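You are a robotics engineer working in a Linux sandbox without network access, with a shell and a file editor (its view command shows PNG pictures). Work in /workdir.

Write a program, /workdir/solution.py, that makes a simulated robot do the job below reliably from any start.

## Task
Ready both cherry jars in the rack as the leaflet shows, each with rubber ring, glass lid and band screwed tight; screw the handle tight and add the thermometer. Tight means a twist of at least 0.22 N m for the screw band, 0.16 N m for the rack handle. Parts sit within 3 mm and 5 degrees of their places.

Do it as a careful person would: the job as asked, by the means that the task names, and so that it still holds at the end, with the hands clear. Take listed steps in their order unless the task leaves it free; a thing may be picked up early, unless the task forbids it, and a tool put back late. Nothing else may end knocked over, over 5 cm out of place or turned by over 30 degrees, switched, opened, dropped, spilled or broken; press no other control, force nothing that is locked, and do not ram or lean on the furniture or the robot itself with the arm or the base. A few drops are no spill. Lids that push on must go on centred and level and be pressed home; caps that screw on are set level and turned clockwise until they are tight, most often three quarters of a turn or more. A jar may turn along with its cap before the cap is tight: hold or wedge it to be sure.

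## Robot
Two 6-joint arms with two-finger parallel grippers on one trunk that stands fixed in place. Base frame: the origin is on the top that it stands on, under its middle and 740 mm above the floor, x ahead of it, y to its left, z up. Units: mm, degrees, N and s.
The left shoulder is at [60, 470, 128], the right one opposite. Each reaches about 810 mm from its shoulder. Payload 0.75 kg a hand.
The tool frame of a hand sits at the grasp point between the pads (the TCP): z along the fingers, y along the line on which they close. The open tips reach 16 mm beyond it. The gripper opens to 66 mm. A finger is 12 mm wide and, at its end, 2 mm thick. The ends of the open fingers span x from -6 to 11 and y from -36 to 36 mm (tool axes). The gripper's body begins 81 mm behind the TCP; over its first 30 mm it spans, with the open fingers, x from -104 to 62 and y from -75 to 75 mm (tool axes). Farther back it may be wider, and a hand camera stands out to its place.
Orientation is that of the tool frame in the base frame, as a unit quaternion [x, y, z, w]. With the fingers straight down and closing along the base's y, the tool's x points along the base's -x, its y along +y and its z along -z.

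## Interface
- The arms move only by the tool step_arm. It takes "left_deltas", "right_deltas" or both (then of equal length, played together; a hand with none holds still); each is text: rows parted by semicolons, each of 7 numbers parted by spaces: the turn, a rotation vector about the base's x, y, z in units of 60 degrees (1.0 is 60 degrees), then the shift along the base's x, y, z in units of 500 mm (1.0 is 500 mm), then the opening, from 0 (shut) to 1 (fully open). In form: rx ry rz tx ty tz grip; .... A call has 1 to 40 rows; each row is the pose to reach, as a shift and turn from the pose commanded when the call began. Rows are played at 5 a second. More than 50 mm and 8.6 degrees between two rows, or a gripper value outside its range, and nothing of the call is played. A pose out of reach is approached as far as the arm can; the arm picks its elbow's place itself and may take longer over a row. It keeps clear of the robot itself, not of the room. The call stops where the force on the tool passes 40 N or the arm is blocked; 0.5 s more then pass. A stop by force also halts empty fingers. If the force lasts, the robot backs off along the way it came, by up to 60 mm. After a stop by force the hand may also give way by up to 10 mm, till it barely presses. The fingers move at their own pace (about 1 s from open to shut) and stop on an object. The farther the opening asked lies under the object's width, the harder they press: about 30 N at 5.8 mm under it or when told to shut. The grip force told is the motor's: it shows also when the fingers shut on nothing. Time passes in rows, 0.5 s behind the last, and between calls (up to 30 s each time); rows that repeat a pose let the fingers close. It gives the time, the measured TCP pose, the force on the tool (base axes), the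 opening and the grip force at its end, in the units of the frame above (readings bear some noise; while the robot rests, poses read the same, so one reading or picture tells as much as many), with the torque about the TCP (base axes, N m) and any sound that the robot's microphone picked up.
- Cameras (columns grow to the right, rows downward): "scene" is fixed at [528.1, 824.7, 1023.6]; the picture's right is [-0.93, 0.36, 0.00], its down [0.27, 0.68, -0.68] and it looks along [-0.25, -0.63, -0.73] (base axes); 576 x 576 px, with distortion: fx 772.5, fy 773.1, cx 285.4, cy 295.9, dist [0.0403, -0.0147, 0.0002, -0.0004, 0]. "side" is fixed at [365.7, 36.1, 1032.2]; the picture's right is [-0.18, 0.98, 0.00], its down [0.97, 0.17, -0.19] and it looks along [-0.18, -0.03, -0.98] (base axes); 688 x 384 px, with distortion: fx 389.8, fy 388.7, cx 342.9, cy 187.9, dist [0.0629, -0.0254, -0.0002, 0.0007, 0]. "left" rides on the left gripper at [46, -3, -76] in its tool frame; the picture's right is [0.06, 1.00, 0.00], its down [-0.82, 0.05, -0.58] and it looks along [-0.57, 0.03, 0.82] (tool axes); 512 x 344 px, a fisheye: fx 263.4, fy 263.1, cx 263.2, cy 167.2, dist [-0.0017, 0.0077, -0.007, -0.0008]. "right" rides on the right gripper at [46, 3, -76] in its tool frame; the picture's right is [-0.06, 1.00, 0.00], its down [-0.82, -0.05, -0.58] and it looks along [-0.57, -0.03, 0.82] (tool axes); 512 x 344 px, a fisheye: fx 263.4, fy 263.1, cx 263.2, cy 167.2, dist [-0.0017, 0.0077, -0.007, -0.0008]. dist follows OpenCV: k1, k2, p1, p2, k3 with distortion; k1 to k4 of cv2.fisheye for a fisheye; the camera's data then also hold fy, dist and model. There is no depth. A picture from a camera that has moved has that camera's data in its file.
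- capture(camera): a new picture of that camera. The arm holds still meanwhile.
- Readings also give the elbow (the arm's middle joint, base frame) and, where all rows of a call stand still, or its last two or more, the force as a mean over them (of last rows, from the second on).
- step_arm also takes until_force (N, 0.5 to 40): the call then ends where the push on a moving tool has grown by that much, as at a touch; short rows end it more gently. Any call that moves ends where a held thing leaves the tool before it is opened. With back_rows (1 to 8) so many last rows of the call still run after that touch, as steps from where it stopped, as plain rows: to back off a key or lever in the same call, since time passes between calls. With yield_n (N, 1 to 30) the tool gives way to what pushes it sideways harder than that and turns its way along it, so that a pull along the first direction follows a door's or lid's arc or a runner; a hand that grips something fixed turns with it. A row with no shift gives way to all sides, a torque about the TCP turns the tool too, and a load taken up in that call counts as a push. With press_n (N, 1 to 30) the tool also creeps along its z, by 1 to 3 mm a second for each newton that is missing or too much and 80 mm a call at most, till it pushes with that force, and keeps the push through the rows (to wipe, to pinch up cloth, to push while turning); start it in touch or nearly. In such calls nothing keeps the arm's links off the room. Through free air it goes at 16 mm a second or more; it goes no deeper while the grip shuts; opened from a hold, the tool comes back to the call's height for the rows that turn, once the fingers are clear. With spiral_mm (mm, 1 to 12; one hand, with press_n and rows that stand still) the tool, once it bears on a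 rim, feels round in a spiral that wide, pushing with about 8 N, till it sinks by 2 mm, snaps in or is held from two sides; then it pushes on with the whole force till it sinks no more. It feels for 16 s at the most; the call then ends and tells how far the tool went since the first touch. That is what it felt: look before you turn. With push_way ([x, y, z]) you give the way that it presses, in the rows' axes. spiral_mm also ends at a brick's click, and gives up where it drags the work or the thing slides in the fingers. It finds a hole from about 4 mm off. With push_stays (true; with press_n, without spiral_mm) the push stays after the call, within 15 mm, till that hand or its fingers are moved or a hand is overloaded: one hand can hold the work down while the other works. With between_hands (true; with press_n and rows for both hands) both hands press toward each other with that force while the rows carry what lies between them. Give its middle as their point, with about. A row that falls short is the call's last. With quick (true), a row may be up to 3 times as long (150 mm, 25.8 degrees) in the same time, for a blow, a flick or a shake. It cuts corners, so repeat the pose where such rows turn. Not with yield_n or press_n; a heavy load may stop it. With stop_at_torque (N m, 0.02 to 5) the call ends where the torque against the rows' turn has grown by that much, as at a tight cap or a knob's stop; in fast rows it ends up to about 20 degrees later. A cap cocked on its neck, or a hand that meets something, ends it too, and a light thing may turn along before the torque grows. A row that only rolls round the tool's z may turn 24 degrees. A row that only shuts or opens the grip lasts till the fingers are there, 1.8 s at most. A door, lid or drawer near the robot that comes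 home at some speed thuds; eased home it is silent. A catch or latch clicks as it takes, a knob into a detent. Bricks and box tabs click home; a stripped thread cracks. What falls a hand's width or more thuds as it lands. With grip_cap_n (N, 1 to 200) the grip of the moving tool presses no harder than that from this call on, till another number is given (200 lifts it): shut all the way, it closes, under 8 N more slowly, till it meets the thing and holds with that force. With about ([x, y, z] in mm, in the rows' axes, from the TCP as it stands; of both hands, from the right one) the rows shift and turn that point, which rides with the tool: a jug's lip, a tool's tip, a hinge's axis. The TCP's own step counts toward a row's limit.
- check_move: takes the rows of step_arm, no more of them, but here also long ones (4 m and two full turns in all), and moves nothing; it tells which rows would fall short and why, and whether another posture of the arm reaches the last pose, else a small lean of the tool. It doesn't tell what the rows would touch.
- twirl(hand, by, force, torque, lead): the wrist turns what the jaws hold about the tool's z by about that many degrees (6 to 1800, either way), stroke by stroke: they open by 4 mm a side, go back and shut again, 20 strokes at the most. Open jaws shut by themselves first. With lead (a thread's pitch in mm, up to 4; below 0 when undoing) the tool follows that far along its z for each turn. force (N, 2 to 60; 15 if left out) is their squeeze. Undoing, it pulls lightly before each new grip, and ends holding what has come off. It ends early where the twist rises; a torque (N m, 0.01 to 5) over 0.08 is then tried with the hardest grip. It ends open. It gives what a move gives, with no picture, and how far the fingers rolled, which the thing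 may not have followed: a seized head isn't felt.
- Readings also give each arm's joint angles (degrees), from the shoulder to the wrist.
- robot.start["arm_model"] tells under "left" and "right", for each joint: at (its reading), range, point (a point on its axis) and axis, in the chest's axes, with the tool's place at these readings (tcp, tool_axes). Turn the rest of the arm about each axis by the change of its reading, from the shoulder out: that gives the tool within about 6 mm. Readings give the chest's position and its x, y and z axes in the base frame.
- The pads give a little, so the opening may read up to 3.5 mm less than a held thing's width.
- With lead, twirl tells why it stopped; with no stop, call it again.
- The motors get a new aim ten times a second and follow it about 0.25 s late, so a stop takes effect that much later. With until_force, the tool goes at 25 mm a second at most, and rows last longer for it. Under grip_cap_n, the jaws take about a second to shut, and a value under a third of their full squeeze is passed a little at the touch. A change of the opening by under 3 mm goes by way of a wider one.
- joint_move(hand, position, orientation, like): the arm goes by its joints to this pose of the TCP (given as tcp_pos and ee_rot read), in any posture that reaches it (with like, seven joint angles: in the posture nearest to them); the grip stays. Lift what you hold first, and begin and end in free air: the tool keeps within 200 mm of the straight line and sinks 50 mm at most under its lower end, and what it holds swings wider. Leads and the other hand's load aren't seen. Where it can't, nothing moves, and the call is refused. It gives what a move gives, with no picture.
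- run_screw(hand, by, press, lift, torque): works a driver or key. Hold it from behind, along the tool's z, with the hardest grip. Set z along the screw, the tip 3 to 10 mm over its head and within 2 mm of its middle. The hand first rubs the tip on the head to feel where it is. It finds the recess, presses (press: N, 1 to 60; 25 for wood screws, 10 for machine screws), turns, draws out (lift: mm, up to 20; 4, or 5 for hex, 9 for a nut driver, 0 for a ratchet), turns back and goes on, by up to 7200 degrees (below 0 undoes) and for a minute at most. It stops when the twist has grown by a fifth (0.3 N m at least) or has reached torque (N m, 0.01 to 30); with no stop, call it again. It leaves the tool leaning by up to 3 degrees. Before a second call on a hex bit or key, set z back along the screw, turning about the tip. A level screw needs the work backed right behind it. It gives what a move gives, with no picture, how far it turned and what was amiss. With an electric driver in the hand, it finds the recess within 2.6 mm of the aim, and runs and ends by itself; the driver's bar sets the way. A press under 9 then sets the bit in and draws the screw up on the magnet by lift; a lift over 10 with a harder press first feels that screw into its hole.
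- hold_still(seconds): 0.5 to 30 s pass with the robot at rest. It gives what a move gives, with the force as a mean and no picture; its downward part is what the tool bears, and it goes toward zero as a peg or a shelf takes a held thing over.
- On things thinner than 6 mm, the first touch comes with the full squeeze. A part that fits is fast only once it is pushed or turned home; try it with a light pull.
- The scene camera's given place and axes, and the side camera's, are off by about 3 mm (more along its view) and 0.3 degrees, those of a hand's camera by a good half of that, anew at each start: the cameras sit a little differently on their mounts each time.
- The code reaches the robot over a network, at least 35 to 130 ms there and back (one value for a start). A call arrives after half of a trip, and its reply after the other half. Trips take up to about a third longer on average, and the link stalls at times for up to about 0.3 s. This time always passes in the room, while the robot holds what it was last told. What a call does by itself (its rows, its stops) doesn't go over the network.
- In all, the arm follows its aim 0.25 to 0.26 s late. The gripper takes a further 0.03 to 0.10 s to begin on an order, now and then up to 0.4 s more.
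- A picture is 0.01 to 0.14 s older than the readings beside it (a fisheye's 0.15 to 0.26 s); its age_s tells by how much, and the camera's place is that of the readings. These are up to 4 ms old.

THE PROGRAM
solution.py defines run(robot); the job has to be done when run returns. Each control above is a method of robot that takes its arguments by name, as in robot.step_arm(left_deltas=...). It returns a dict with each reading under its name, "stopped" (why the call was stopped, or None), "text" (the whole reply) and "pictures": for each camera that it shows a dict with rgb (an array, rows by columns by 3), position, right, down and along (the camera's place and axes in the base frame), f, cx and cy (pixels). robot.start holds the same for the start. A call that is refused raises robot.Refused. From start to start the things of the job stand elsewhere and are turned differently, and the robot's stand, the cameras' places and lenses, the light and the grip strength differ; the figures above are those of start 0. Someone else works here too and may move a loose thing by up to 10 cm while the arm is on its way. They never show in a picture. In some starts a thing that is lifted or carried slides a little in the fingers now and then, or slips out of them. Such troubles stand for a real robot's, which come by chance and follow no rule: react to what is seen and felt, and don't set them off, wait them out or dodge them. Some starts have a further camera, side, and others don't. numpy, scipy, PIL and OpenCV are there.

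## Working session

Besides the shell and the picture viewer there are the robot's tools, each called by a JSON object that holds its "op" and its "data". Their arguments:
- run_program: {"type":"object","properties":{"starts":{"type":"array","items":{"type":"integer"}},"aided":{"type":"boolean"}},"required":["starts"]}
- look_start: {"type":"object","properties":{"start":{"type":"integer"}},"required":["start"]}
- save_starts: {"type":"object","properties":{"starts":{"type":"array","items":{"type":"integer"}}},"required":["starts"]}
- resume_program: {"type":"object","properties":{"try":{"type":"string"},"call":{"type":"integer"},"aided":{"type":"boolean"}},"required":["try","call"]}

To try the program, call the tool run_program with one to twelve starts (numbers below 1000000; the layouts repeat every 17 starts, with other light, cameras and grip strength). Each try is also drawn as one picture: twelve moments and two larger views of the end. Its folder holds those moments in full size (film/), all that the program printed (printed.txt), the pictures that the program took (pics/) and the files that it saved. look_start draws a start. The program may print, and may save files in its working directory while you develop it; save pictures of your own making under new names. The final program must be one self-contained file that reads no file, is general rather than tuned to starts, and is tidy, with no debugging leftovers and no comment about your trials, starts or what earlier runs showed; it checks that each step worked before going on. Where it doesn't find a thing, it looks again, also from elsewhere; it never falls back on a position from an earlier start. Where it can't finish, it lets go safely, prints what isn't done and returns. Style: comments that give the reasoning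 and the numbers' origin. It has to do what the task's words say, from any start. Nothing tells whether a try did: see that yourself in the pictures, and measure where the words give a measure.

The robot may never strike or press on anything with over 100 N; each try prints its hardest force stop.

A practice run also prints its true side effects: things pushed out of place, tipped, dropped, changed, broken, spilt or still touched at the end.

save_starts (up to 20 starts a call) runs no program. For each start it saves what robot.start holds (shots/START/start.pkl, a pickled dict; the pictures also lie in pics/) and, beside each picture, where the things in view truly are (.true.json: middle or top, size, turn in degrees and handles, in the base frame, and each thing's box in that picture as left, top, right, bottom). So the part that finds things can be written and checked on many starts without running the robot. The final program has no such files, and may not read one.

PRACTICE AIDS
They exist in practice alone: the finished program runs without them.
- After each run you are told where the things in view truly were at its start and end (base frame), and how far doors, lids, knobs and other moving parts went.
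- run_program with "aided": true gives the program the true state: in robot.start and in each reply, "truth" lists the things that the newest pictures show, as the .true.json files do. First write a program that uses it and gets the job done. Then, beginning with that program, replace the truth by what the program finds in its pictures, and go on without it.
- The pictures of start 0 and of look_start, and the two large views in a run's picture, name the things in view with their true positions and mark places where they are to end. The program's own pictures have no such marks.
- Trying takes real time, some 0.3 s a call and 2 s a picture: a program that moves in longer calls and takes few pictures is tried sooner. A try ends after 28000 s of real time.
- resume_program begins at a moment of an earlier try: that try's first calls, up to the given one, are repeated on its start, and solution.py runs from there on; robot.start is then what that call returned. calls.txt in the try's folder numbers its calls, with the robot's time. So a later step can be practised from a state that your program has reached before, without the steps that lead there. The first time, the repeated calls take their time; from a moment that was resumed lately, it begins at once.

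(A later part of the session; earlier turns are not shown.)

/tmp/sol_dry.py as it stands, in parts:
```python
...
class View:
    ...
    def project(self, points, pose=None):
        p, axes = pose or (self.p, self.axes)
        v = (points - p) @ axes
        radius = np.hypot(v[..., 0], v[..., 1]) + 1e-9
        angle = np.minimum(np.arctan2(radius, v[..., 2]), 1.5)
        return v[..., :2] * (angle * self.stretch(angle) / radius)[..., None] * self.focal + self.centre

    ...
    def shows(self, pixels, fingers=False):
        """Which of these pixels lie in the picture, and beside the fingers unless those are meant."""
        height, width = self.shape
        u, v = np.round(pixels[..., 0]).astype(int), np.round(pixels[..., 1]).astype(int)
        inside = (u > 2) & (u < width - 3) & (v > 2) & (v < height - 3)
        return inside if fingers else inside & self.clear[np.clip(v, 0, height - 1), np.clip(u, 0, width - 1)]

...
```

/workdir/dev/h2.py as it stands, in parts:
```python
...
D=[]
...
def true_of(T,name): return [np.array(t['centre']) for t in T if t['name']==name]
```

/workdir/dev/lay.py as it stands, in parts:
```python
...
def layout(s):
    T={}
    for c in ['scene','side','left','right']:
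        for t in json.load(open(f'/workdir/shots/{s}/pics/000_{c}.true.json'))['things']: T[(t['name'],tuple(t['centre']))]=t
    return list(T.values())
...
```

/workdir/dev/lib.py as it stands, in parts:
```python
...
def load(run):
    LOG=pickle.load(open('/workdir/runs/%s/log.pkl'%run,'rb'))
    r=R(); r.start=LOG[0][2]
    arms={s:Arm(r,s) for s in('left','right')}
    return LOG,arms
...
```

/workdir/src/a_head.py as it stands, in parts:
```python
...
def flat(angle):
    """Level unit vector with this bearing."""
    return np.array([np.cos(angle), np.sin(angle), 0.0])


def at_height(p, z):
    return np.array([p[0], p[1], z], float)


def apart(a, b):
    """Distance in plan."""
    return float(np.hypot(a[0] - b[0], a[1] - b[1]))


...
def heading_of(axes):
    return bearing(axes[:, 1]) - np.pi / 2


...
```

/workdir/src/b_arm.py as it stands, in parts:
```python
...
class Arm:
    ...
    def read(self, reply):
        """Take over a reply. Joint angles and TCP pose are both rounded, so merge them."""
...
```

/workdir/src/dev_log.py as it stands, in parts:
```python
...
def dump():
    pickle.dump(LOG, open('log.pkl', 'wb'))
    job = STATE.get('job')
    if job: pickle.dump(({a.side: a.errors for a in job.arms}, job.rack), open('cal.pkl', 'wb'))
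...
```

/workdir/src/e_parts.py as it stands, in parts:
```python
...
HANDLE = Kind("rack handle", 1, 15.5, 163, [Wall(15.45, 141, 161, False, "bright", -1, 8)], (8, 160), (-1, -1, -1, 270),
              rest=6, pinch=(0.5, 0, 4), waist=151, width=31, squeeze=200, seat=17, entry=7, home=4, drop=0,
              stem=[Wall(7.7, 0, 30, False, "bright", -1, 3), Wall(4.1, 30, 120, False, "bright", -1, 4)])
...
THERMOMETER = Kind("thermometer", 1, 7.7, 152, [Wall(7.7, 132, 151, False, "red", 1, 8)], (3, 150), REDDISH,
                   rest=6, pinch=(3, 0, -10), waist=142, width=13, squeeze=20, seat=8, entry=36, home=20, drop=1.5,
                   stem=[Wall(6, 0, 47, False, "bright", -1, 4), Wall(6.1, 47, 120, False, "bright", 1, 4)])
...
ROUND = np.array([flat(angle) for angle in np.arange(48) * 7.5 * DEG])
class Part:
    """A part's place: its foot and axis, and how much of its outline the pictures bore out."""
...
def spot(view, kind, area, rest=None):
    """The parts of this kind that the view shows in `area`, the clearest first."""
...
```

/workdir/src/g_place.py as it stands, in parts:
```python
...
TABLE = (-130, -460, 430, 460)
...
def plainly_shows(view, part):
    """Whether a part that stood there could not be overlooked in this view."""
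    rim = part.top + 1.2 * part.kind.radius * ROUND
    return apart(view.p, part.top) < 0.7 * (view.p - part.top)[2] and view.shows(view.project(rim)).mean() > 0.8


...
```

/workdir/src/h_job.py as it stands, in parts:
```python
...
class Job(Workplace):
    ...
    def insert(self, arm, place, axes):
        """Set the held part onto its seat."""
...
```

```bash
cd /workdir; cat dev/h2.py dev/fake.py dev/ed.py dev/lib.py src/x11.py
```

```text
import sys; sys.path.insert(0,'/workdir/dev')
from lib import *
import pickle
D=[]
for r,i,d,T in pickle.load(open('/tmp/surv.pkl','rb')):
    v=View.__new__(View); v.__dict__=d; v.raw=np.uint8(np.clip(v.rgb,0,255)); v.i=i; D.append((r,i,v,T))
def true_of(T,name): return [np.array(t['centre']) for t in T if t['name']==name]
# dry run: ideal arm with play, perception replaced by the layout's truth; checks planning on all layouts
import sys,pickle,json,time,numpy as np
sys.path.insert(0,'/workdir'); sys.path.insert(0,'/workdir/dev')
import solution as S
from lay import layout
from scipy.spatial.transform import Rotation as Rot
class Fake:
    class Refused(Exception): pass
    def __init__(s,n):
        s.start=pickle.load(open(f'/workdir/shots/{n}/start.pkl','rb')); s.T=s.start['truth']=layout(n); s.st={k:v for k,v in s.start.items() if k not in('pictures','text')}; s.arm={h:S.Arm(s,h) for h in('left','right')}; s.n=0; s.rows=0; s.pics=0; s.width={'left':0,'right':0}; s.qmax=np.zeros(6)
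    def step_arm(s,**k):
        s.n+=1
        for h,a in s.arm.items():
            if h+'_deltas' not in k: continue
            p0,R0=a.pose(); pp,RR=p0,R0; rows=k[h+'_deltas'].split(';'); assert len(rows)<=40; s.rows+=len(rows)
            for r in rows:
                v=np.array(r.split(),float); p=p0+v[3:6]*500; R=S.spin(v[:3]*60*S.DEG)@R0
                assert np.linalg.norm(p-pp)<50 and np.linalg.norm(S.turn_of(R@RR.T))<8.6*S.DEG; pp,RR=p,R
                qc=a.joints_for(p,R,a.q); a.q=qc; c=qc+S.DRAG_PER_NM*a.weights(qc); pl=.9*a.play_at(qc); a.qr=np.clip(getattr(a,'qr',c),c-pl,c+pl)
                assert abs(qc[5])<175*S.DEG and abs(qc[3])<175*S.DEG and 8*S.DEG<qc[4]<126*S.DEG and qc[2]>2*S.DEG and -104*S.DEG<qc[1]<70*S.DEG,qc/S.DEG
            a.qr=a.qr+.1*(c-a.qr)
            pr,Rr=a.pose(a.qr); q=np.insert(a.qr,2,0)/S.DEG
            s.st.update({h+'_tcp_pos':pr,h+'_ee_rot':Rot.from_matrix(Rr).as_quat(),h+'_joint angles':q,h+'_opening':max(v[6]*66,s.width[h] if v[6]==0 else 0)})
            s.st[h+'_wrist_torque']=[0,0,.4 if s.n%23==0 else 0]
        s.st['t']=s.rows/5+s.n*.65
        return dict(s.st)
    def capture(s,camera): s.pics+=1; return dict(pictures=s.start['pictures'],stopped=None)
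GRASP,HOLD,PICK=S.Job.grasp,S.Job.hold_jar,S.Job.pick
def dry(n,verbose):
    f=Fake(n); rk=[t for t in f.T if t['name']=='boiler rack'][0]; rack=np.array([*rk['centre'][:2],rk['yaw']*S.DEG])
    S.dump=lambda:None
    S.dbg=lambda *a: print(*[round(float(x),1) if isinstance(x,float) else x for x in a][:(3 if a[0]=='TROUBLE' else 99)]) if a[0] in verbose else None
    S.show_truth=lambda:''
    S.fit_mount=lambda *a:np.zeros(3); S.match_holes=lambda *a:(rack,[0],None); S.calibrate=lambda a,m,s,r:(rack,[0]); S.has_colour=lambda *a:True
    S.holes_near=lambda *a:([0],0,np.zeros(3)); S.plainly_shows=lambda *a:False
    S.measure=lambda g,*a,**k: S.Part(g.kind,g.foot,g.axis,1.)
    S.Arm.twist=lambda a,n=1: .4 if n>1 or np.random.rand()<.05 else 0
    gone=[]
    S.spot=lambda view,kind,area,rest=None: [] if rest is not None else [S.Part(kind,[*t['centre'][:2],kind.rest],support=1.) for t in f.T if t['name']==S.NAMES.get(kind.name,kind.name) and all(S.apart(t['centre'],g)>5 for g in gone)]
    def grasp(self,arm,part,*a): gone.append(part.foot); f.width[arm.side]=part.kind.width; return GRASP(self,arm,part,*a)
    def hold(self,arm,*a): f.width[arm.side]=58; return HOLD(self,arm,*a)
    S.Job.grasp=grasp; S.Job.hold_jar=hold
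    if hasattr(S,'jar_offset'): S.jar_offset=lambda *a:np.zeros(3)
    S.Job.rack_in=lambda s,v:rack
    S.across_ribs=lambda v,r:next((t['yaw'] for t in f.T if t['name']=='ring board'),-80)*S.DEG
    t0=time.time(); S.run(f); print('start',n,'calls',f.n,'rows',f.rows,'pics',f.pics,'t %.0f'%f.st['t'],'%.0fs'%(time.time()-t0),flush=True)
if __name__=='__main__':
    for n in sys.argv[2:]: dry(int(n),sys.argv[1].split(','))
def sub(path, old, new):
    path='/workdir/src/'+path; s = open(path).read()
    assert s.count(old) == 1, (path, old, s.count(old))
    open(path, 'w').write(s.replace(old, new))
def between(path, a, b, new):
    path='/workdir/src/'+path; s = open(path).read(); i = s.index(a); j = s.index(b, i) if b else len(s)
    open(path, 'w').write(s[:i] + new + s[j:])
import sys, pickle, glob, os, numpy as np
sys.path.insert(0,'/workdir/dev')
for f in sorted(glob.glob('/workdir/src/[a-h]_*.py')):
    if 'dev_' not in f: exec(compile(open(f).read(),f,'exec'))
np.set_printoptions(precision=2, suppress=True, linewidth=220)
def dbg(*a): pass
class R: pass
def load(run):
    LOG=pickle.load(open('/workdir/runs/%s/log.pkl'%run,'rb'))
    r=R(); r.start=LOG[0][2]
    arms={s:Arm(r,s) for s in('left','right')}
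    return LOG,arms
def views_of(LOG,arms,want=None):
    out={}; truth=LOG[0][2].get('truth')
    for i,(n,k,o) in enumerate(LOG):
        if 'left_tcp_pos' in o:
            for a in arms.values(): a.read(o)
        truth=o.get('truth') or truth
        if n=='capture' and k['camera'] in arms and (want is None or want(i)):
            v=View(o['pictures'][k['camera']],arms[k['camera']]); v.raw=o['pictures'][k['camera']]['rgb']; v.truth=truth; v.i=i; out[i]=v
    return out
def big(v,box,scale,curves=(),pts=()):
    x0,y0,x1,y1=[int(b) for b in box]
    M=np.array([[scale,0,-(x0)*scale],[0,scale,-(y0)*scale]],float)
    im=cv2.warpAffine(np.ascontiguousarray(v.raw[...,::-1]),M,(int((x1-x0)*scale),int((y1-y0)*scale)),flags=cv2.INTER_CUBIC)
    C=[(0,255,0),(255,255,0),(0,255,255),(255,0,255),(255,128,0),(0,128,255),(255,255,255)]
    for c,col in zip(curves,C*5):
        for p in (v.project(c)-[x0,y0])*scale: cv2.circle(im,(int(round(p[0])),int(round(p[1]))),1,col,-1)
    for p in pts: cv2.circle(im,tuple(int(round(t)) for t in (p-[x0,y0])*scale),2,(0,0,255),-1)
    cv2.putText(im,str(v.i),(2,12),0,.45,(0,255,255))
    return im
def around(v,p,half,size=480,curves=(),pts=()):
    c=v.project(np.array(p,float)); return cv2.resize(big(v,(c[0]-half,c[1]-half,c[0]+half,c[1]+half),size/2/half,curves,pts),(size,size))
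def circ(c,r,z=None,n=60):
    t=np.linspace(0,2*np.pi,n,endpoint=False); c=np.array([c[0],c[1],c[2] if z is None else z],float)
    return c+r*np.stack([np.cos(t),np.sin(t),0*t],1)
def sheet(ims,ncols,name):
    while len(ims)%ncols: ims.append(np.zeros_like(ims[0]))
    cv2.imwrite('/workdir/v/'+name,np.vstack([np.hstack(ims[i:i+ncols]) for i in range(0,len(ims),ncols)]))
FLIP=np.array([7, 11, 12, 13, 8, 9, 10, 0, 4, 5, 6, 1, 2, 3])
NAMES = {'jar': 'open jar of cherries', 'thermometer': 'bottling thermometer'}
def getrun(run,want=None):
    LOG,arms=load(run); E,rack=pickle.load(open('/workdir/runs/%s/cal.pkl'%run,'rb'))
    for k in arms: arms[k].errors=E[k]
    return LOG,arms,rack,views_of(LOG,arms,(lambda i:i in want) if want else None)
def drawn(v,part,half=None,size=380,walls=None):
    cs=[part.foot+p@swing(UP,part.axis).T for w,p,t in outline(part,v,walls or part.kind.walls)]
    c=part.at((walls or part.kind.walls)[0].high); half=half or 263*1.5*part.kind.radius/np.linalg.norm(c-v.p)+6
    im=around(v,c,half,size,cs); cv2.putText(im,'%.2f'%part.support,(2,26),0,.45,(0,255,255)); return im
def resid(v,part,walls=None,window=3):
    out=[]
    for wall,points,tg in outline(part,v,walls or part.kind.walls):
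        world=part.foot+points@swing(UP,part.axis).T
        px,n=v.across(world,tg@swing(UP,part.axis).T); keep=v.shows(px)
        off,sl=v.edges(wall.channel,px,n,window,wall.sign)
        ang=(np.arctan2(points[:,1],points[:,0])-bearing(v.p-part.foot))/DEG%360; o=np.argsort(ang)
        out.append('r%.1f: '%wall.radius+' '.join('%d:%.1f/%d'%(ang[k],off[k],sl[k]) for k in o[::3] if keep[k]))
    return '\n   '.join(out)


def run(robot):
    import re
    arm = Arm(robot, 'left')
    p0, a0 = arm.pose()
    f = open('map.txt', 'w')
    D = np.arange(240, 99, -5)
    for b, z, rolls, leans in ((-109, 14, (0, 30, 60, 90, 120, 150, -30, -60, -90, -120, -150), (-20, -10, 0, 10, 20, 30)), (-70, 14, (0, 90, -90), (0,)), (-109, 90, (0, 90, -90), (0,)), (-109, 160, (0, 90, -90), (0,))):
        for roll in rolls:
            line = []
            for lean in leans:
                axes = pointing((b + roll) * DEG, lean * DEG)
                mid = pointing((b + roll / 2) * DEG, 0)
                poses = [(at_height(arm.shoulder + 300 * flat(b * DEG), 200), pointing(b * DEG)), (at_height(arm.shoulder + 300 * flat(b * DEG), 200), mid), (at_height(arm.shoulder + 300 * flat(b * DEG), 200), axes)] + [(at_height(arm.shoulder + d * flat(b * DEG), z), axes) for d in D]
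                text = ';'.join(' '.join('%.5f' % v for v in (*(turn_of(a @ a0.T) / (60 * DEG)), *((p - p0) / 500), 1)) for p, a in poses)
                try:
                    r = robot.check_move(left_deltas=text)['text']
                except robot.Refused as e:
                    r = 'REFUSED %s' % e
                print(b, z, roll, lean, r[:700].replace('\n', ' | '), file=f)
    f.close()
```

```bash
cd /workdir; ls -la /tmp/surv.pkl; cat dev/lay.py; cat > dev/h3.py <<'E'
exec(open('/workdir/dev/h2.py').read())
print(len(D)); print(D[0][3])
E
OMP_NUM_THREADS=1 python3 dev/h3.py | cut -c1-3000; ls runs | tail -30; sed -n 1,3p runs/022*/map.txt | cut -c1-900
```

```text
-rw-r--r-- 1 agent agent 680273600 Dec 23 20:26 /tmp/surv.pkl
import json,numpy as np
def layout(s):
    T={}
    for c in ['scene','side','left','right']:
        for t in json.load(open(f'/workdir/shots/{s}/pics/000_{c}.true.json'))['things']: T[(t['name'],tuple(t['centre']))]=t
    return list(T.values())
if __name__=='__main__':
  for s in range(17):
    T=layout(s); r=[t for t in T if t['name']=='boiler rack'][0]; u=np.array([np.cos(np.radians(r['yaw'])),np.sin(np.radians(r['yaw']))])
    if u[1]<0: u=-u
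    cl,cr=r['centre'][:2]+66*u,r['centre'][:2]-66*u; SL,SR=np.array([60,470]),np.array([60,-470]); d=lambda p,S:np.linalg.norm(np.array(p[:2])-S)
    def lean(D,z):
        for a in range(0,50):
            if np.hypot(D-200*np.sin(np.radians(a)),z+200*np.cos(np.radians(a))-128)<596: return a
    o=lambda n:[(int(d(t['centre'],SL)),int(d(t['centre'],SR))) for t in T if t['name'].endswith(n)]
    print(s,'Lcup: L %d R %d (lean %s) | Rcup: L %d (lean %s) R %d | mid L %d R %d'%(d(cl,SL),d(cl,SR),lean(d(cl,SR),150),d(cr,SL),lean(d(cr,SL),150),d(cr,SR),d(r['centre'],SL),d(r['centre'],SR)),'jars',o('cherries'),'bands',o('band'),'hd',o('handle'))
297
[{'name': 'boiler rack', 'centre': [157.0, -40.0, 22.0], 'size': [216.0, 112.0, 44.0], 'yaw': -75.0, 'tilt': 0, 'foot_top_z': [0.0, 44.0], 'box': [300, -105, 478, 31]}, {'name': 'open jar of cherries', 'centre': [239.0, 136.0, 53.0], 'size': [58.0, 58.0, 106.0], 'yaw': -102.0, 'tilt': 0, 'foot_top_z': [0.0, 106.0], 'box': [449, -6, 526, 64]}, {'name': 'rubber ring', 'centre': [16.0, 221.0, 18.0], 'size': [48.0, 46.0, 4.0], 'yaw': -105.0, 'tilt': 0, 'foot_top_z': [16.0, 20.0]}, {'name': 'glass lid', 'centre': [-48.0, -117.0, 6.0], 'size': [48.0, 48.0, 12.0], 'yaw': -86.0, 'tilt': 0, 'foot_top_z': [0.0, 13.0]}, {'name': 'open jar of cherries', 'centre': [183.0, 234.0, 53.0], 'size': [58.0, 58.0, 106.0], 'yaw': -62.0, 'tilt': 0, 'foot_top_z': [0.0, 106.0], 'box': [482, -29, 541, 42]}, {'name': 'rubber ring', 'centre': [-5.0, 144.0, 18.0], 'size': [48.0, 46.0, 4.0], 'yaw': -105.0, 'tilt': 0, 'foot_top_z': [16.0, 20.0]}, {'name': 'glass lid', 'centre': [5.0, -270.0, 6.0], 'size': [48.0, 48.0, 12.0], 'yaw': -65.0, 'tilt': 0, 'foot_top_z': [0.0, 13.0], 'box': [195, -128, 227, -118]}, {'name': 'bottling thermometer', 'centre': [289.0, -305.0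, 82.0], 'size': [16.0, 16.0, 152.0], 'yaw': -65.0, 'tilt': 0, 'foot_top_z': [6.0, 158.0], 'box': [163, 45, 205, 84]}, {'name': 'screw band', 'centre': [139.0, -212.0, 14.0], 'size': [54.0, 54.0, 29.0], 'yaw': -88.0, 'tilt': 0, 'foot_top_z': [0.0, 29.0], 'box': [237, -83, 284, -43]}, {'name': 'screw band', 'centre': [131.0, -298.0, 14.0], 'size': [54.0, 54.0, 29.0], 'yaw': -108.0, 'tilt': 0, 'foot_top_z': [0.0, 29.0], 'box': [165, -83, 221, -37]}, {'name': 'rack handle', 'centre': [255.0, -233.0, 88.0], 'size': [32.0, 32.0, 163.0], 'yaw': -65.0, 'tilt': 0, 'foot_top_z': [6.0, 169.0], 'box': [225, 11, 264, 50]}, {'name': 'handle holder', 'centre': [272.0, -269.0, 20.0], 'size': [140.0, 60.0, 40.0], 'yaw': -65.0, 'tilt': 0, 'foot_top_z': [0.0, 40.0], 'box': [166, -11, 284, 81]}, {'name': 'leaflet', 'centre': [480.0, -2.0, 133.0], 'size': [420.0, 193.0, 265.0], 'yaw': -82.0, 'tilt': 0, 'foot_top_z': [0.0, 265.0], 'box': [267, 65, 504, 318]}]
015_start11
015_start13
015_start14
015_start15
015_start16
015_start2
015_start4
015_start5
015_start7
015_start9
016_start2
017_start2
018_start2
019_start15
019_start2
020_start10
020_start13
020_start15
020_start2
020_start7
020_start9
021_start1
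021_start12
021_start17
021_start20
021_start21
021_start24
021_start28
021_start33
022_start12
-109 14 0 -20 left hand would fall short: row 30, 31, 32 (row 30: the arm would meet the robot's body; short by 7.0 mm and 0.0 degrees; no clear posture reaches the last pose from here)
-109 14 0 -10 left hand would fall short: row 28, 29, 30, 31, 32 (row 28: the arm would meet the robot's body; short by 4.0 mm and 0.0 degrees; no clear posture reaches the last pose from here)
-109 14 0 0 left hand would fall short: row 26, 27, 28, 29, 30, 31, 32 (row 26: the arm would meet the robot's body; short by 5.0 mm and 0.0 degrees; no clear posture reaches the last pose from here)
```

```bash
cd /workdir; cat > dev/h3.py <<'E'
exec(open('/workdir/dev/h2.py').read())
rows=[]
for r,i,v,T in D:
    v.channels={}
    area=around_=(lambda p,reach:(max(p[0]-reach,TABLE[0]),max(p[1]-reach,TABLE[1]),min(p[0]+reach,TABLE[2]),min(p[1]+reach,TABLE[3])))(v.p+50*flat(heading_of(v.tool)),220)
    for kind,name in ((HANDLE,'rack handle'),(THERMOMETER,'bottling thermometer')):
        tr=true_of(T,name)
        if not tr: continue
        tr=tr[0]; got=False
        for p in spot(v,kind,area):
            ok=apart(p.foot,tr)<15; got|=ok
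            px=v.project(at_height(p.foot,40)+20*ROUND); s=v.shows(px); u,w=np.round(px[s]).astype(int).T
            c=v.rgb[w,u] if s.sum() else np.zeros((1,3))
            rows.append((r,i,kind.name,ok,p.support,p.foot,s.sum(),np.median(c,0),c))
        if not got:
            P=Part(kind,at_height(tr,6))
            if plainly_shows(v,P): rows.append((r,i,kind.name,None,0,P.foot,0,np.zeros(3),np.zeros((1,3))))
pickle.dump(rows,open('/tmp/cands.pkl','wb'))
for k in ('rack handle','thermometer'):
    for ok in (True,False,None): print(k,ok,sum(1 for x in rows if x[2]==k and x[3] is ok or (x[2]==k and ok is not None and x[3] is not None and bool(x[3])==ok)))
E
time OMP_NUM_THREADS=1 python3 dev/h3.py; cat > dev/h4.py <<'E'
import pickle,numpy as np
np.set_printoptions(precision=0,suppress=True)
rows=pickle.load(open('/tmp/cands.pkl','rb'))
def wood(c): return np.mean((c[:,0]>1.12*c[:,2])&(c[:,0]<1.6*c[:,1])&(c[:,1]>1.05*c[:,2]))
for r in rows:
    if r[3] is not None and not r[3]: print('FALSE',r[0],r[1],r[2],'%.2f'%r[4],r[5],r[6],r[7],'%.2f'%wood(r[8]))
for r in rows:
    if r[3] is None: print('MISSED',r[0],r[1],r[2],r[5])
t=[r for r in rows if r[3]]
print(sorted('%.2f/%d'%(wood(r[8]),r[6]) for r in t)[:40], len(t))
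print([r[7] for r in t[::12]])
E
python3 dev/h4.py
```

```text
rack handle True 58
rack handle False 117
rack handle None 0
thermometer True 30
thermometer False 5
thermometer None 0
FALSE 020_start10 5 rack handle 0.60 [137. -46.  11.] 48 [112. 112. 111.] 0.12
FALSE 020_start10 8 rack handle 0.75 [82. 21.  7.] 42 [106. 106. 104.] 0.17
FALSE 020_start10 17 rack handle 0.77 [214.   1.   1.] 48 [143. 143. 142.] 0.00
FALSE 020_start10 26 rack handle 0.96 [105.  -2.   6.] 48 [113. 113. 113.] 0.12
FALSE 020_start10 33 thermometer 0.83 [66. 20.  7.] 23 [163. 162. 169.] 0.00
FALSE 020_start10 36 rack handle 0.67 [110. 103.   4.] 48 [162. 163. 164.] 0.00
FALSE 020_start10 45 rack handle 0.60 [311. -94.  12.] 48 [127. 128. 127.] 0.00
FALSE 020_start10 51 rack handle 0.60 [249.  25.   3.] 48 [150. 150. 151.] 0.00
FALSE 020_start10 60 rack handle 0.65 [ 33. -15.   7.] 48 [47. 48. 44.] 0.00
FALSE 020_start10 60 rack handle 0.62 [ 101. -108.    8.] 48 [117. 117. 115.] 0.04
FALSE 020_start10 60 rack handle 0.60 [160. -34.   5.] 48 [93. 91. 79.] 1.00
FALSE 020_start10 63 rack handle 0.69 [152. -71.   2.] 48 [112. 111. 107.] 0.12
FALSE 020_start10 63 rack handle 0.67 [208.  -6.   8.] 48 [141. 140. 141.] 0.27
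FALSE 020_start10 63 rack handle 0.65 [175.  51.   6.] 48 [157. 157. 158.] 0.08
FALSE 020_start13 5 rack handle 0.86 [  3. 137.   9.] 0 [0. 0. 0.] 0.00
FALSE 020_start13 24 rack handle 0.60 [215. -42.   5.] 48 [162. 163. 165.] 0.00
FALSE 020_start13 33 rack handle 0.65 [101.  79.   6.] 48 [145. 145. 144.] 0.00
FALSE 020_start13 50 rack handle 0.83 [ 194. -149.    5.] 46 [156. 159. 160.] 0.00
FALSE 020_start13 50 rack handle 0.60 [241. -22.   3.] 48 [165. 167. 169.] 0.00
FALSE 020_start13 56 rack handle 0.62 [143. -26.   5.] 48 [167. 162. 165.] 0.00
FALSE 020_start13 59 rack handle 1.00 [169.  71.   5.] 48 [113. 113. 112.] 0.17
FALSE 020_start15 14 rack handle 0.71 [48.  1.  7.] 25 [105. 108. 109.] 0.00
FALSE 020_start15 33 rack handle 0.73 [144. -57.   4.] 48 [90. 88. 82.] 0.23
FALSE 020_start15 55 rack handle 0.64 [ 115. -189.    5.] 48 [148. 149. 149.] 0.00
FALSE 020_start15 61 rack handle 0.87 [172. -78.   6.] 48 [111. 112. 108.] 0.21
FALSE 020_start15 67 rack handle 0.65 [193. -77.   2.] 48 [127. 128. 127.] 0.00
FALSE 020_start2 14 rack handle 0.68 [111.  -2.   6.] 48 [140. 142. 151.] 0.00
FALSE 020_start2 24 rack handle 0.77 [170. -61.   4.] 48 [100.  99.  92.] 0.27
FALSE 020_start2 24 rack handle 0.65 [ 222. -108.    7.] 48 [146. 149. 154.] 0.15
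FALSE 020_start2 27 rack handle 0.62 [173.  -9.   6.] 48 [92. 90. 78.] 0.96
FALSE 020_start2 36 rack handle 0.67 [126. -36.   6.] 48 [151. 151. 154.] 0.31
FALSE 020_start2 58 rack handle 0.67 [ 171. -180.    7.] 48 [145. 144. 144.] 0.00
FALSE 020_start2 64 rack handle 0.60 [ 181. -197.    0.] 48 [157. 158. 158.] 0.00
FALSE 020_start2 67 rack handle 0.62 [133. -85.   0.] 48 [156. 155. 159.] 0.10
FALSE 020_start7 5 rack handle 0.67 [ 76. -27.   6.] 33 [147. 144. 144.] 0.00
FALSE 020_start7 14 rack handle 0.65 [192. -81.   6.] 48 [127. 126. 126.] 0.04
FALSE 020_start7 17 rack handle 0.65 [-13. -45.  10.] 31 [127. 129. 127.] 0.06
FALSE 020_start7 17 rack handle 0.64 [ 120. -129.    5.] 39 [114. 112. 107.] 0.15
FALSE 020_start7 17 rack handle 0.64 [54. -3.  6.] 30 [110. 110. 109.] 0.00
FALSE 020_start7 17 rack handle 0.62 [ 183. -168.    7.] 48 [150. 149. 151.] 0.00
FALSE 020_start7 23 rack handle 0.63 [136.  -0.   7.] 48 [95. 93. 86.] 0.33
FALSE 020_start7 29 rack handle 0.85 [41. -2.  5.] 48 [71. 71. 73.] 0.04
FALSE 020_start7 32 rack handle 0.74 [149. -61.   5.] 48 [96. 94. 87.] 0.65
FALSE 020_start7 32 rack handle 0.71 [79. 71.  5.] 48 [146. 144. 144.] 0.00
FALSE 020_start7 45 thermometer 0.74 [  51. -228.    7.] 0 [0. 0. 0.] 0.00
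FALSE 020_start7 57 rack handle 0.64 [ 134. -225.    7.] 34 [142. 139. 141.] 0.00
FALSE 020_start7 63 rack handle 0.69 [105.  -5.   6.] 48 [143. 143. 142.] 0.00
FALSE 020_start7 63 rack handle 0.69 [ 119. -115.   -0.] 48 [153. 153. 153.] 0.00
FALSE 020_start7 66 thermometer 0.64 [ 139. -244.    6.] 48 [156. 150. 153.] 0.00
FALSE 020_start9 20 rack handle 0.62 [ 111. -145.    5.] 48 [164. 162. 166.] 0.00
FALSE 020_start9 24 rack handle 0.77 [218.  15.   2.] 48 [147. 143. 140.] 0.00
FALSE 020_start9 40 rack handle 0.85 [289. -97.   8.] 48 [160. 160. 161.] 0.00
FALSE 020_start9 46 rack handle 0.69 [261. -15.  14.] 48 [157. 156. 158.] 0.00
FALSE 020_start9 52 rack handle 0.62 [317. -61.   7.] 48 [134. 135. 134.] 0.00
FALSE 020_start9 58 rack handle 0.60 [250.  47.   4.] 48 [157. 156. 158.] 0.00
FALSE 020_start9 61 rack handle 0.65 [255.  -5.   4.] 48 [159. 159. 160.] 0.00
FALSE 020_start9 61 rack handle 0.62 [211. -77.  -2.] 48 [138. 135. 130.] 0.06
FALSE 020_start9 67 rack handle 0.62 [161.  -9.   4.] 48 [80. 76. 63.] 0.94
FALSE 021_start1 5 rack handle 0.68 [ 87. -11.   8.] 31 [133. 137. 143.] 0.00
FALSE 021_start1 17 rack handle 0.68 [ 89. -61.   5.] 48 [146. 148. 151.] 0.00
FALSE 021_start1 33 rack handle 0.62 [-33. 265.   3.] 48 [123. 123. 125.] 0.00
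FALSE 021_start1 33 rack handle 0.62 [116. 216.   5.] 48 [150. 150. 151.] 0.00
FALSE 021_start1 33 rack handle 0.61 [58. 13.  4.] 48 [124. 124. 126.] 0.00
FALSE 021_start1 52 rack handle 0.79 [48. 97.  7.] 35 [139. 109.  84.] 1.00
FALSE 021_start1 61 rack handle 0.62 [252. -83.   6.] 48 [161. 161. 163.] 0.00
FALSE 021_start1 70 rack handle 0.85 [149.  74.   6.] 48 [151. 150. 149.] 0.00
FALSE 021_start12 20 rack handle 0.75 [243. 119.   5.] 17 [129. 130. 126.] 0.00
FALSE 021_start12 24 rack handle 0.62 [229.  27.   4.] 48 [135. 136. 136.] 0.00
FALSE 021_start12 58 rack handle 0.65 [237.  47.   5.] 48 [161. 159. 160.] 0.00
FALSE 021_start12 61 rack handle 0.62 [241.  -7.   6.] 48 [153. 148. 146.] 0.00
FALSE 021_start12 67 rack handle 0.65 [107. -83.   4.] 48 [152. 151. 152.] 0.00
FALSE 021_start17 24 rack handle 0.65 [ 199. -101.    6.] 48 [155. 153. 155.] 0.00
FALSE 021_start17 36 rack handle 0.92 [156. -74.   5.] 48 [166. 165. 166.] 0.00
FALSE 021_start17 58 rack handle 0.60 [ 110. -140.    3.] 48 [121. 122. 119.] 0.00
FALSE 021_start17 61 rack handle 0.72 [246.   4.   5.] 48 [163. 165. 164.] 0.00
FALSE 021_start17 67 rack handle 0.62 [115. -66.   5.] 48 [91. 90. 88.] 0.19
FALSE 021_start17 70 rack handle 0.92 [156.  73.   5.] 48 [70. 69. 64.] 0.17
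FALSE 021_start20 5 rack handle 0.69 [227. -62.   4.] 48 [137. 138. 149.] 0.00
FALSE 021_start20 8 rack handle 0.67 [217. -85.   3.] 48 [111. 109. 101.] 0.19
FALSE 021_start20 24 rack handle 0.60 [222.  11.   6.] 48 [92. 89. 83.] 0.19
FALSE 021_start20 27 rack handle 0.71 [202. -10.   4.] 48 [71. 70. 63.] 0.60
FALSE 021_start20 27 rack handle 0.62 [225.  66.   6.] 48 [103. 102.  98.] 0.10
FALSE 021_start20 33 rack handle 0.63 [119. 208.   6.] 48 [178. 174. 176.] 0.00
FALSE 021_start20 55 rack handle 0.67 [236. -97.   0.] 39 [114. 110. 105.] 0.15
FALSE 021_start21 11 rack handle 0.80 [122. -58.   5.] 41 [158. 158. 159.] 0.00
FALSE 021_start21 27 rack handle 0.69 [206. -11.   5.] 48 [83. 81. 73.] 0.65
FALSE 021_start21 33 rack handle 0.60 [43. 13.  5.] 48 [122. 123. 125.] 0.00
FALSE 021_start21 36 rack handle 0.60 [159. -36.   5.] 48 [96. 95. 86.] 0.50
FALSE 021_start21 64 rack handle 0.65 [ 200. -133.    8.] 48 [95. 95. 95.] 0.10
FALSE 021_start21 67 rack handle 0.69 [154. -83.  -0.] 48 [182. 181. 187.] 0.08
FALSE 021_start21 70 rack handle 0.64 [157.  66.   5.] 48 [148. 149. 147.] 0.00
FALSE 021_start24 5 rack handle 0.67 [ 71. -29.   5.] 34 [154. 156. 155.] 0.00
FALSE 021_start24 11 rack handle 0.67 [192. -82.   4.] 48 [142. 144. 150.] 0.04
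FALSE 021_start24 14 rack handle 0.75 [ 184. -168.    5.] 48 [166. 167. 168.] 0.00
FALSE 021_start24 14 rack handle 0.68 [ 119. -129.    6.] 38 [102. 102.  99.] 0.08
FALSE 021_start24 14 rack handle 0.66 [-15. -46.  10.] 29 [120. 121. 122.] 0.00
FALSE 021_start24 17 rack handle 0.62 [190. -91.   3.] 48 [97. 98. 92.] 0.06
FALSE 021_start24 29 rack handle 0.79 [148. -63.   5.] 48 [87. 88. 82.] 0.48
FALSE 021_start24 29 rack handle 0.60 [ 86. -31.   5.] 48 [156. 158. 159.] 0.00
FALSE 021_start24 57 rack handle 0.68 [174. -94.   5.] 48 [89. 87. 83.] 0.15
FALSE 021_start24 60 rack handle 0.71 [102.  -3.   6.] 48 [142. 141. 139.] 0.00
FALSE 021_start24 60 rack handle 0.62 [ 116. -114.    1.] 48 [146. 145. 143.] 0.00
FALSE 021_start28 5 rack handle 0.68 [91.  9.  7.] 26 [142. 142. 144.] 0.08
FALSE 021_start28 14 rack handle 0.63 [81. 59.  4.] 45 [145. 144. 146.] 0.00
FALSE 021_start28 24 rack handle 0.65 [183. -86.   4.] 48 [149. 150. 150.] 0.00
FALSE 021_start28 27 rack handle 0.81 [153.  34.   8.] 48 [85. 82. 71.] 0.94
FALSE 021_start28 30 rack handle 0.84 [106.  71.   4.] 48 [141. 141. 141.] 0.38
FALSE 021_start28 33 rack handle 0.65 [-44. 254.   4.] 48 [133. 132. 133.] 0.00
FALSE 021_start28 36 rack handle 0.70 [141. -57.   4.] 48 [149. 148. 148.] 0.00
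FALSE 021_start28 36 rack handle 0.62 [105.   7.   8.] 48 [145. 146. 146.] 0.29
FALSE 021_start28 58 rack handle 0.65 [204.  17.   6.] 48 [89. 88. 83.] 0.08
FALSE 021_start28 67 thermometer 0.62 [ 135. -236.    7.] 48 [158. 158. 158.] 0.00
FALSE 021_start33 5 rack handle 0.65 [92.  9.  5.] 47 [115. 114. 109.] 0.00
FALSE 021_start33 8 thermometer 0.75 [228. -42.   7.] 48 [193. 187. 198.] 0.00
FALSE 021_start33 14 rack handle 0.62 [155.  20.   3.] 48 [85. 85. 86.] 0.00
FALSE 021_start33 24 rack handle 0.79 [145. -90.   8.] 48 [149. 149. 148.] 0.00
FALSE 021_start33 27 rack handle 0.75 [155.  41.   7.] 48 [82. 81. 72.] 0.69
FALSE 021_start33 30 rack handle 0.73 [108.  77.   5.] 48 [99. 98. 89.] 0.60
FALSE 021_start33 33 rack handle 0.71 [-41. 251.   4.] 41 [127.  84.  77.] 0.22
FALSE 021_start33 33 rack handle 0.62 [60. 42.  5.] 48 [121. 123. 125.] 0.00
FALSE 021_start33 36 rack handle 0.62 [107.  13.   8.] 48 [106. 104.  95.] 0.35
FALSE 021_start33 67 rack handle 0.62 [100. -64.   9.] 48 [107. 106. 106.] 0.19
['0.00/0', '0.00/0', '0.65/48', '0.67/48', '0.67/48', '0.71/48', '0.73/48', '0.75/48', '0.77/48', '0.77/48', '0.77/48', '0.79/48', '0.81/48', '0.83/48', '0.83/48', '0.85/48', '0.90/39', '0.90/48', '0.90/48', '0.90/48', '0.90/48', '0.91/47', '0.92/48', '0.92/48', '0.92/48', '0.92/48', '0.92/48', '0.92/48', '0.92/48', '0.92/48', '0.92/48', '0.92/48', '0.94/48', '0.94/48', '0.94/48', '0.96/24', '1.00/10', '1.00/17', '1.00/19', '1.00/20'] 88
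[array([175., 133.,  96.], dtype=float32), array([177., 143., 103.], dtype=float32), array([173., 144., 110.], dtype=float32), array([164., 132.,  95.], dtype=float32), array([155., 115.,  80.], dtype=float32), array([127.,  91.,  62.], dtype=float32), array([167., 128.,  88.], dtype=float32), array([129.,  95.,  66.], dtype=float32)]
real	1m0.554s
user	0m55.616s
sys	0m4.700s
```

```bash
cd /workdir; cat > dev/h4.py <<'E'
import pickle,numpy as np,collections
np.set_printoptions(precision=0,suppress=True)
rows=pickle.load(open('/tmp/cands.pkl','rb'))
def wood(c): return np.median(c[:,0]-1.35*c[:,2])
by=collections.defaultdict(list)
for r in rows:
    if r[3] is not None and r[6]>8 and wood(r[8])>0: by[r[0],r[2]].append('%d:%s%.2f'%(r[1],'' if r[3] else 'FALSE',r[4]))
for k in sorted(by): print(k,by[k])
print(sorted(round(float(np.median(r[8][:,0]/(r[8][:,2]+1))),2) for r in rows if r[3] and r[6]>8)[:10])
print(sorted(round(float(np.median(r[8][:,0]/(r[8][:,2]+1))),2) for r in rows if r[3] is not None and not r[3] and r[6]>8)[-10:])
E
python3 dev/h4.py; python3 - <<'E'
import sys; sys.path.insert(0,'/workdir/dev')
from lay import layout
for s in range(17):
    T=layout(s); print(s,[(t['name'][-6:],t['centre'][:2]) for t in T if t['name'] in('rack handle','bottling thermometer')])
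E
```

```text
('020_start10', 'rack handle') ['14:0.94', '33:0.96', '39:1.00', '54:0.88', '57:1.00', '60:1.00', '63:0.98']
('020_start10', 'thermometer') ['54:0.75']
('020_start13', 'rack handle') ['11:0.96', '14:0.69', '24:0.68', '33:1.00', '36:1.00']
('020_start13', 'thermometer') ['33:1.00']
('020_start15', 'rack handle') ['30:1.00', '33:1.00']
('020_start15', 'thermometer') ['30:0.98', '33:1.00']
('020_start2', 'rack handle') ['33:0.81', '36:1.00']
('020_start2', 'thermometer') ['27:1.00', '33:0.75']
('020_start7', 'rack handle') ['20:1.00', '29:1.00', '32:1.00']
('020_start7', 'thermometer') ['29:1.00', '32:1.00']
('020_start9', 'rack handle') ['17:0.96', '20:1.00', '40:1.00', '46:1.00', '49:0.96', '58:0.81', '61:1.00', '64:1.00', '70:1.00']
('020_start9', 'thermometer') ['61:1.00', '70:1.00']
('021_start1', 'rack handle') ['5:0.98', '11:1.00', '14:0.88', '52:FALSE0.79']
('021_start1', 'thermometer') ['33:1.00', '36:1.00']
('021_start12', 'rack handle') ['46:0.96', '64:0.96', '70:0.75']
('021_start12', 'thermometer') ['61:0.73', '64:1.00', '67:1.00']
('021_start17', 'rack handle') ['33:1.00', '36:0.82']
('021_start17', 'thermometer') ['30:1.00', '33:0.82']
('021_start20', 'rack handle') ['5:1.00', '11:1.00', '24:0.85', '33:0.85', '52:0.81', '55:0.94']
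('021_start20', 'thermometer') ['33:1.00', '36:1.00']
('021_start21', 'rack handle') ['5:1.00']
('021_start21', 'thermometer') ['33:0.90', '36:1.00']
('021_start24', 'rack handle') ['17:1.00', '26:1.00', '29:1.00']
('021_start24', 'thermometer') ['26:1.00', '29:1.00']
('021_start28', 'rack handle') ['5:1.00', '14:1.00', '33:0.94', '52:1.00']
('021_start28', 'thermometer') ['11:1.00', '33:0.94', '36:1.00', '52:1.00']
('021_start33', 'rack handle') ['11:0.91', '14:1.00', '33:1.00', '33:FALSE0.71', '36:0.83', '52:1.00', '55:1.00']
('021_start33', 'thermometer') ['33:0.96', '36:1.00']
[1.54, 1.57, 1.57, 1.58, 1.61, 1.63, 1.63, 1.66, 1.67, 1.67]
[1.12, 1.13, 1.14, 1.15, 1.18, 1.18, 1.18, 1.22, 1.7, 1.71]
0 [('ometer', [18.0, 310.0]), ('handle', [42.0, 233.0])]
1 [('ometer', [3.0, 188.0]), ('handle', [20.0, 110.0])]
2 [('ometer', [61.0, 310.0]), ('handle', [37.0, 234.0])]
3 [('ometer', [16.0, 203.0]), ('handle', [52.0, 132.0])]
4 [('ometer', [36.0, 211.0]), ('handle', [8.0, 136.0])]
5 [('ometer', [217.0, -295.0]), ('handle', [235.0, -217.0])]
6 [('ometer', [74.0, 287.0]), ('handle', [95.0, 210.0])]
7 [('ometer', [27.0, 258.0]), ('handle', [52.0, 183.0])]
8 [('ometer', [39.0, 267.0]), ('handle', [32.0, 187.0])]
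9 [('ometer', [293.0, -259.0]), ('handle', [277.0, -181.0])]
10 [('ometer', [289.0, -305.0]), ('handle', [255.0, -233.0])]
11 [('ometer', [43.0, 208.0]), ('handle', [0.0, 141.0])]
12 [('ometer', [247.0, -266.0]), ('handle', [206.0, -198.0])]
13 [('ometer', [39.0, 268.0]), ('handle', [50.0, 189.0])]
14 [('ometer', [13.0, 220.0]), ('handle', [38.0, 144.0])]
15 [('ometer', [-7.0, 261.0]), ('handle', [19.0, 186.0])]
16 [('ometer', [-12.0, 260.0]), ('handle', [-3.0, 180.0])]
```

```bash
cd /workdir; python3 - <<'E'
import re,glob
for l in open(glob.glob('runs/022*/map.txt')[0]):
    w=l.split(); m=re.search(r'\(row (\d+): (.*?); short by ([\d.]+) mm and ([\d.]+)',l)
    print(w[:4], (240-5*(int(m[1])-4), m[2][:50], m[3],m[4], len(l.split('(')[0].split(','))) if m else l[15:120].strip())
E
python3 - <<'E'
import sys,pickle; sys.path.insert(0,'/workdir/dev')
from lay import layout
import numpy as np
for s in range(17):
    T=layout(s); st=pickle.load(open(f'/workdir/shots/{s}/start.pkl','rb'))
    sh=[np.array(st['arm_model'][h]['point'])[1]+st['chest position'] for h in('left','right')]
    print(s,np.round(sh[0]),[(t['name'][-6:],int(min(np.hypot(*(np.array(t['centre'])-S)[:2]) for S in sh))) for t in T if min(np.hypot(*(np.array(t['centre'])-S)[:2]) for S in sh)<225 and t['name'] not in('handle holder','ring board')])
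E
```

```text
['-109', '14', '0', '-20'] (110, "the arm would meet the robot's body", '7.0', '0.0', 3)
['-109', '14', '0', '-10'] (120, "the arm would meet the robot's body", '4.0', '0.0', 5)
['-109', '14', '0', '0'] (130, "the arm would meet the robot's body", '5.0', '0.0', 7)
['-109', '14', '0', '10'] (185, "the arm would meet the robot's body", '3.0', '0.0', 18)
['-109', '14', '0', '20'] (200, "the arm would meet the robot's body", '3.0', '0.0', 21)
['-109', '14', '0', '30'] (205, "the arm would meet the robot's body", '7.0', '0.0', 22)
['-109', '14', '30', '-20'] (130, "the arm would meet the robot's body", '6.0', '0.0', 7)
['-109', '14', '30', '-10'] (140, "the arm would meet the robot's body", '7.0', '0.0', 9)
['-109', '14', '30', '0'] (150, "the arm would meet the robot's body", '7.0', '0.0', 11)
['-109', '14', '30', '10'] (170, "the arm would meet the robot's body", '4.0', '0.0', 15)
['-109', '14', '30', '20'] (180, "the arm would meet the robot's body", '4.0', '0.0', 17)
['-109', '14', '30', '30'] (190, "the arm would meet the robot's body", '7.0', '0.0', 19)
['-109', '14', '60', '-20'] (165, "the arm would meet the robot's body", '3.0', '0.0', 14)
['-109', '14', '60', '-10'] (170, "the arm would meet the robot's body", '5.0', '0.0', 15)
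['-109', '14', '60', '0'] (175, "the arm would meet the robot's body", '6.0', '0.0', 16)
['-109', '14', '60', '10'] (185, "the arm would meet the robot's body", '7.0', '0.0', 18)
['-109', '14', '60', '20'] (195, "the arm would meet the robot's body", '7.0', '0.0', 20)
['-109', '14', '60', '30'] (205, "the arm would meet the robot's body", '4.0', '0.0', 22)
['-109', '14', '90', '-20'] (175, "the arm would meet the robot's body", '7.0', '0.0', 16)
['-109', '14', '90', '-10'] (180, "the arm would meet the robot's body", '4.0', '0.0', 17)
['-109', '14', '90', '0'] (170, "the arm would meet the robot's body", '7.0', '0.0', 15)
['-109', '14', '90', '10'] (180, "the arm would meet the robot's body", '6.0', '0.0', 17)
['-109', '14', '90', '20'] (180, "the arm would meet the robot's body", '5.0', '0.0', 17)
['-109', '14', '90', '30'] (180, "the arm would meet the robot's body", '6.0', '0.0', 17)
['-109', '14', '120', '-20'] (195, "the arm would meet the robot's body", '7.0', '0.0', 20)
['-109', '14', '120', '-10'] (185, "the arm would meet the robot's body", '7.0', '0.0', 18)
['-109', '14', '120', '0'] (175, "the arm would meet the robot's body", '5.0', '0.0', 16)
['-109', '14', '120', '10'] (170, "the arm would meet the robot's body", '5.0', '0.0', 15)
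['-109', '14', '120', '20'] (160, "the arm would meet the robot's body", '8.0', '0.0', 13)
['-109', '14', '120', '30'] (155, "the arm would meet the robot's body", '6.0', '0.0', 12)
['-109', '14', '150', '-20'] (215, "the arm would meet the robot's body", '8.0', '0.0', 24)
['-109', '14', '150', '-10'] (165, "the arm would meet the robot's body", '3.0', '0.0', 14)
['-109', '14', '150', '0'] (155, "the arm would meet the robot's body", '4.0', '0.0', 12)
['-109', '14', '150', '10'] (140, "the arm would meet the robot's body", '8.0', '0.0', 9)
['-109', '14', '150', '20'] (130, "the arm would meet the robot's body", '8.0', '0.0', 7)
['-109', '14', '150', '30'] (130, "the arm would meet the robot's body", '4.0', '0.0', 7)
['-109', '14', '-30', '-20'] (135, "the arm would meet the robot's body", '5.0', '0.0', 8)
['-109', '14', '-30', '-10'] (145, "the arm would meet the robot's body", '6.0', '0.0', 10)
['-109', '14', '-30', '0'] (155, "the arm would meet the robot's body", '6.0', '0.0', 12)
['-109', '14', '-30', '10'] (170, "the arm would meet the robot's body", '5.0', '0.0', 15)
['-109', '14', '-30', '20'] (180, "the arm would meet the robot's body", '5.0', '0.0', 17)
['-109', '14', '-30', '30'] (190, "the arm would meet the robot's body", '7.0', '0.0', 19)
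['-109', '14', '-60', '-20'] (165, "the arm would meet the robot's body", '4.0', '0.0', 14)
['-109', '14', '-60', '-10'] (170, "the arm would meet the robot's body", '5.0', '0.0', 15)
['-109', '14', '-60', '0'] (175, "the arm would meet the robot's body", '5.0', '0.0', 16)
['-109', '14', '-60', '10'] (180, "the arm would meet the robot's body", '4.0', '0.0', 17)
['-109', '14', '-60', '20'] (195, "the arm would meet the robot's body", '4.0', '0.0', 20)
['-109', '14', '-60', '30'] (200, "the arm would meet the robot's body", '6.0', '0.0', 21)
['-109', '14', '-90', '-20'] (245, 'joint 6 at its end (1 is at the shoulder)', '2.0', '105.0', 30)
['-109', '14', '-90', '-10'] (245, 'joint 6 at its end (1 is at the shoulder)', '2.0', '100.0', 30)
['-109', '14', '-90', '0'] (245, 'joint 6 at its end (1 is at the shoulder)', '2.0', '95.0', 30)
['-109', '14', '-90', '10'] (245, 'joint 6 at its end (1 is at the shoulder)', '1.0', '90.0', 30)
['-109', '14', '-90', '20'] (245, 'joint 6 at its end (1 is at the shoulder)', '2.0', '85.0', 30)
['-109', '14', '-90', '30'] (245, 'joint 6 at its end (1 is at the shoulder)', '1.0', '82.0', 30)
['-109', '14', '-120', '-20'] (245, 'joint 6 at its end (1 is at the shoulder)', '1.0', '72.0', 30)
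['-109', '14', '-120', '-10'] (245, 'joint 6 at its end (1 is at the shoulder)', '1.0', '68.0', 30)
['-109', '14', '-120', '0'] (245, 'joint 6 at its end (1 is at the shoulder)', '1.0', '65.0', 30)
['-109', '14', '-120', '10'] (245, 'joint 6 at its end (1 is at the shoulder)', '2.0', '61.0', 30)
['-109', '14', '-120', '20'] (245, 'joint 6 at its end (1 is at the shoulder)', '1.0', '59.0', 30)
['-109', '14', '-120', '30'] (245, 'joint 6 at its end (1 is at the shoulder)', '1.0', '57.0', 30)
['-109', '14', '-150', '-20'] (250, 'joint 6 at its end (1 is at the shoulder)', '2.0', '110.0', 31)
['-109', '14', '-150', '-10'] (250, 'joint 6 at its end (1 is at the shoulder)', '2.0', '110.0', 31)
['-109', '14', '-150', '0'] (250, 'joint 6 at its end (1 is at the shoulder)', '2.0', '110.0', 31)
['-109', '14', '-150', '10'] (250, 'joint 6 at its end (1 is at the shoulder)', '2.0', '110.0', 31)
['-109', '14', '-150', '20'] (250, 'joint 6 at its end (1 is at the shoulder)', '2.0', '110.0', 31)
['-109', '14', '-150', '30'] (250, 'joint 6 at its end (1 is at the shoulder)', '2.0', '110.0', 31)
['-70', '14', '0', '0'] (130, "the arm would meet the robot's body", '7.0', '0.0', 7)
['-70', '14', '90', '0'] (165, "the arm would meet the robot's body", '6.0', '0.0', 14)
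['-70', '14', '-90', '0'] (165, "the arm would meet the robot's body", '5.0', '0.0', 14)
['-109', '90', '0', '0'] (115, "the arm would meet the robot's body", '3.0', '0.0', 4)
['-109', '90', '90', '0'] (150, "the arm would meet the robot's body", '3.0', '0.0', 11)
['-109', '90', '-90', '0'] (245, 'joint 6 at its end (1 is at the shoulder)', '2.0', '95.0', 30)
['-109', '160', '0', '0'] ery row is in reach
['-109', '160', '90', '0'] very row is in reach
['-109', '160', '-90', '0'] (245, 'joint 6 at its end (1 is at the shoulder)', '2.0', '95.0', 30)
0 [ 60. 470. 128.] [('erries', 215), ('ometer', 165), ('w band', 198)]
1 [ 60. 470. 128.] [('erries', 214), ('w band', 200)]
2 [ 60. 470. 128.] [('erries', 207), ('ometer', 160)]
3 [ 60. 470. 128.] [('w band', 202)]
4 [ 60. 470. 128.] [('w band', 221)]
5 [ 60. 470. 128.] [('r ring', 196), ('ss lid', 161), ('w band', 204)]
6 [ 60. 470. 128.] [('erries', 152), ('ometer', 183)]
7 [ 60. 470. 128.] [('erries', 222), ('ometer', 214)]
8 [ 60. 470. 128.] [('ometer', 204)]
9 [ 60. 470. 128.] [('w band', 223)]
10 [ 60. 470. 128.] [('ss lid', 207), ('w band', 186)]
11 [ 60. 470. 128.] [('w band', 156)]
12 [ 60. 470. 128.] [('r ring', 145), ('r ring', 216), ('w band', 175)]
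13 [ 60. 470. 128.] [('ometer', 202), ('w band', 213), ('w band', 163)]
14 [ 60. 470. 128.] [('erries', 164), ('w band', 217)]
15 [ 60. 470. 128.] [('ometer', 219)]
16 [ 60. 470. 128.] [('erries', 202), ('ss lid', 198), ('ometer', 221), ('w band', 149)]
```

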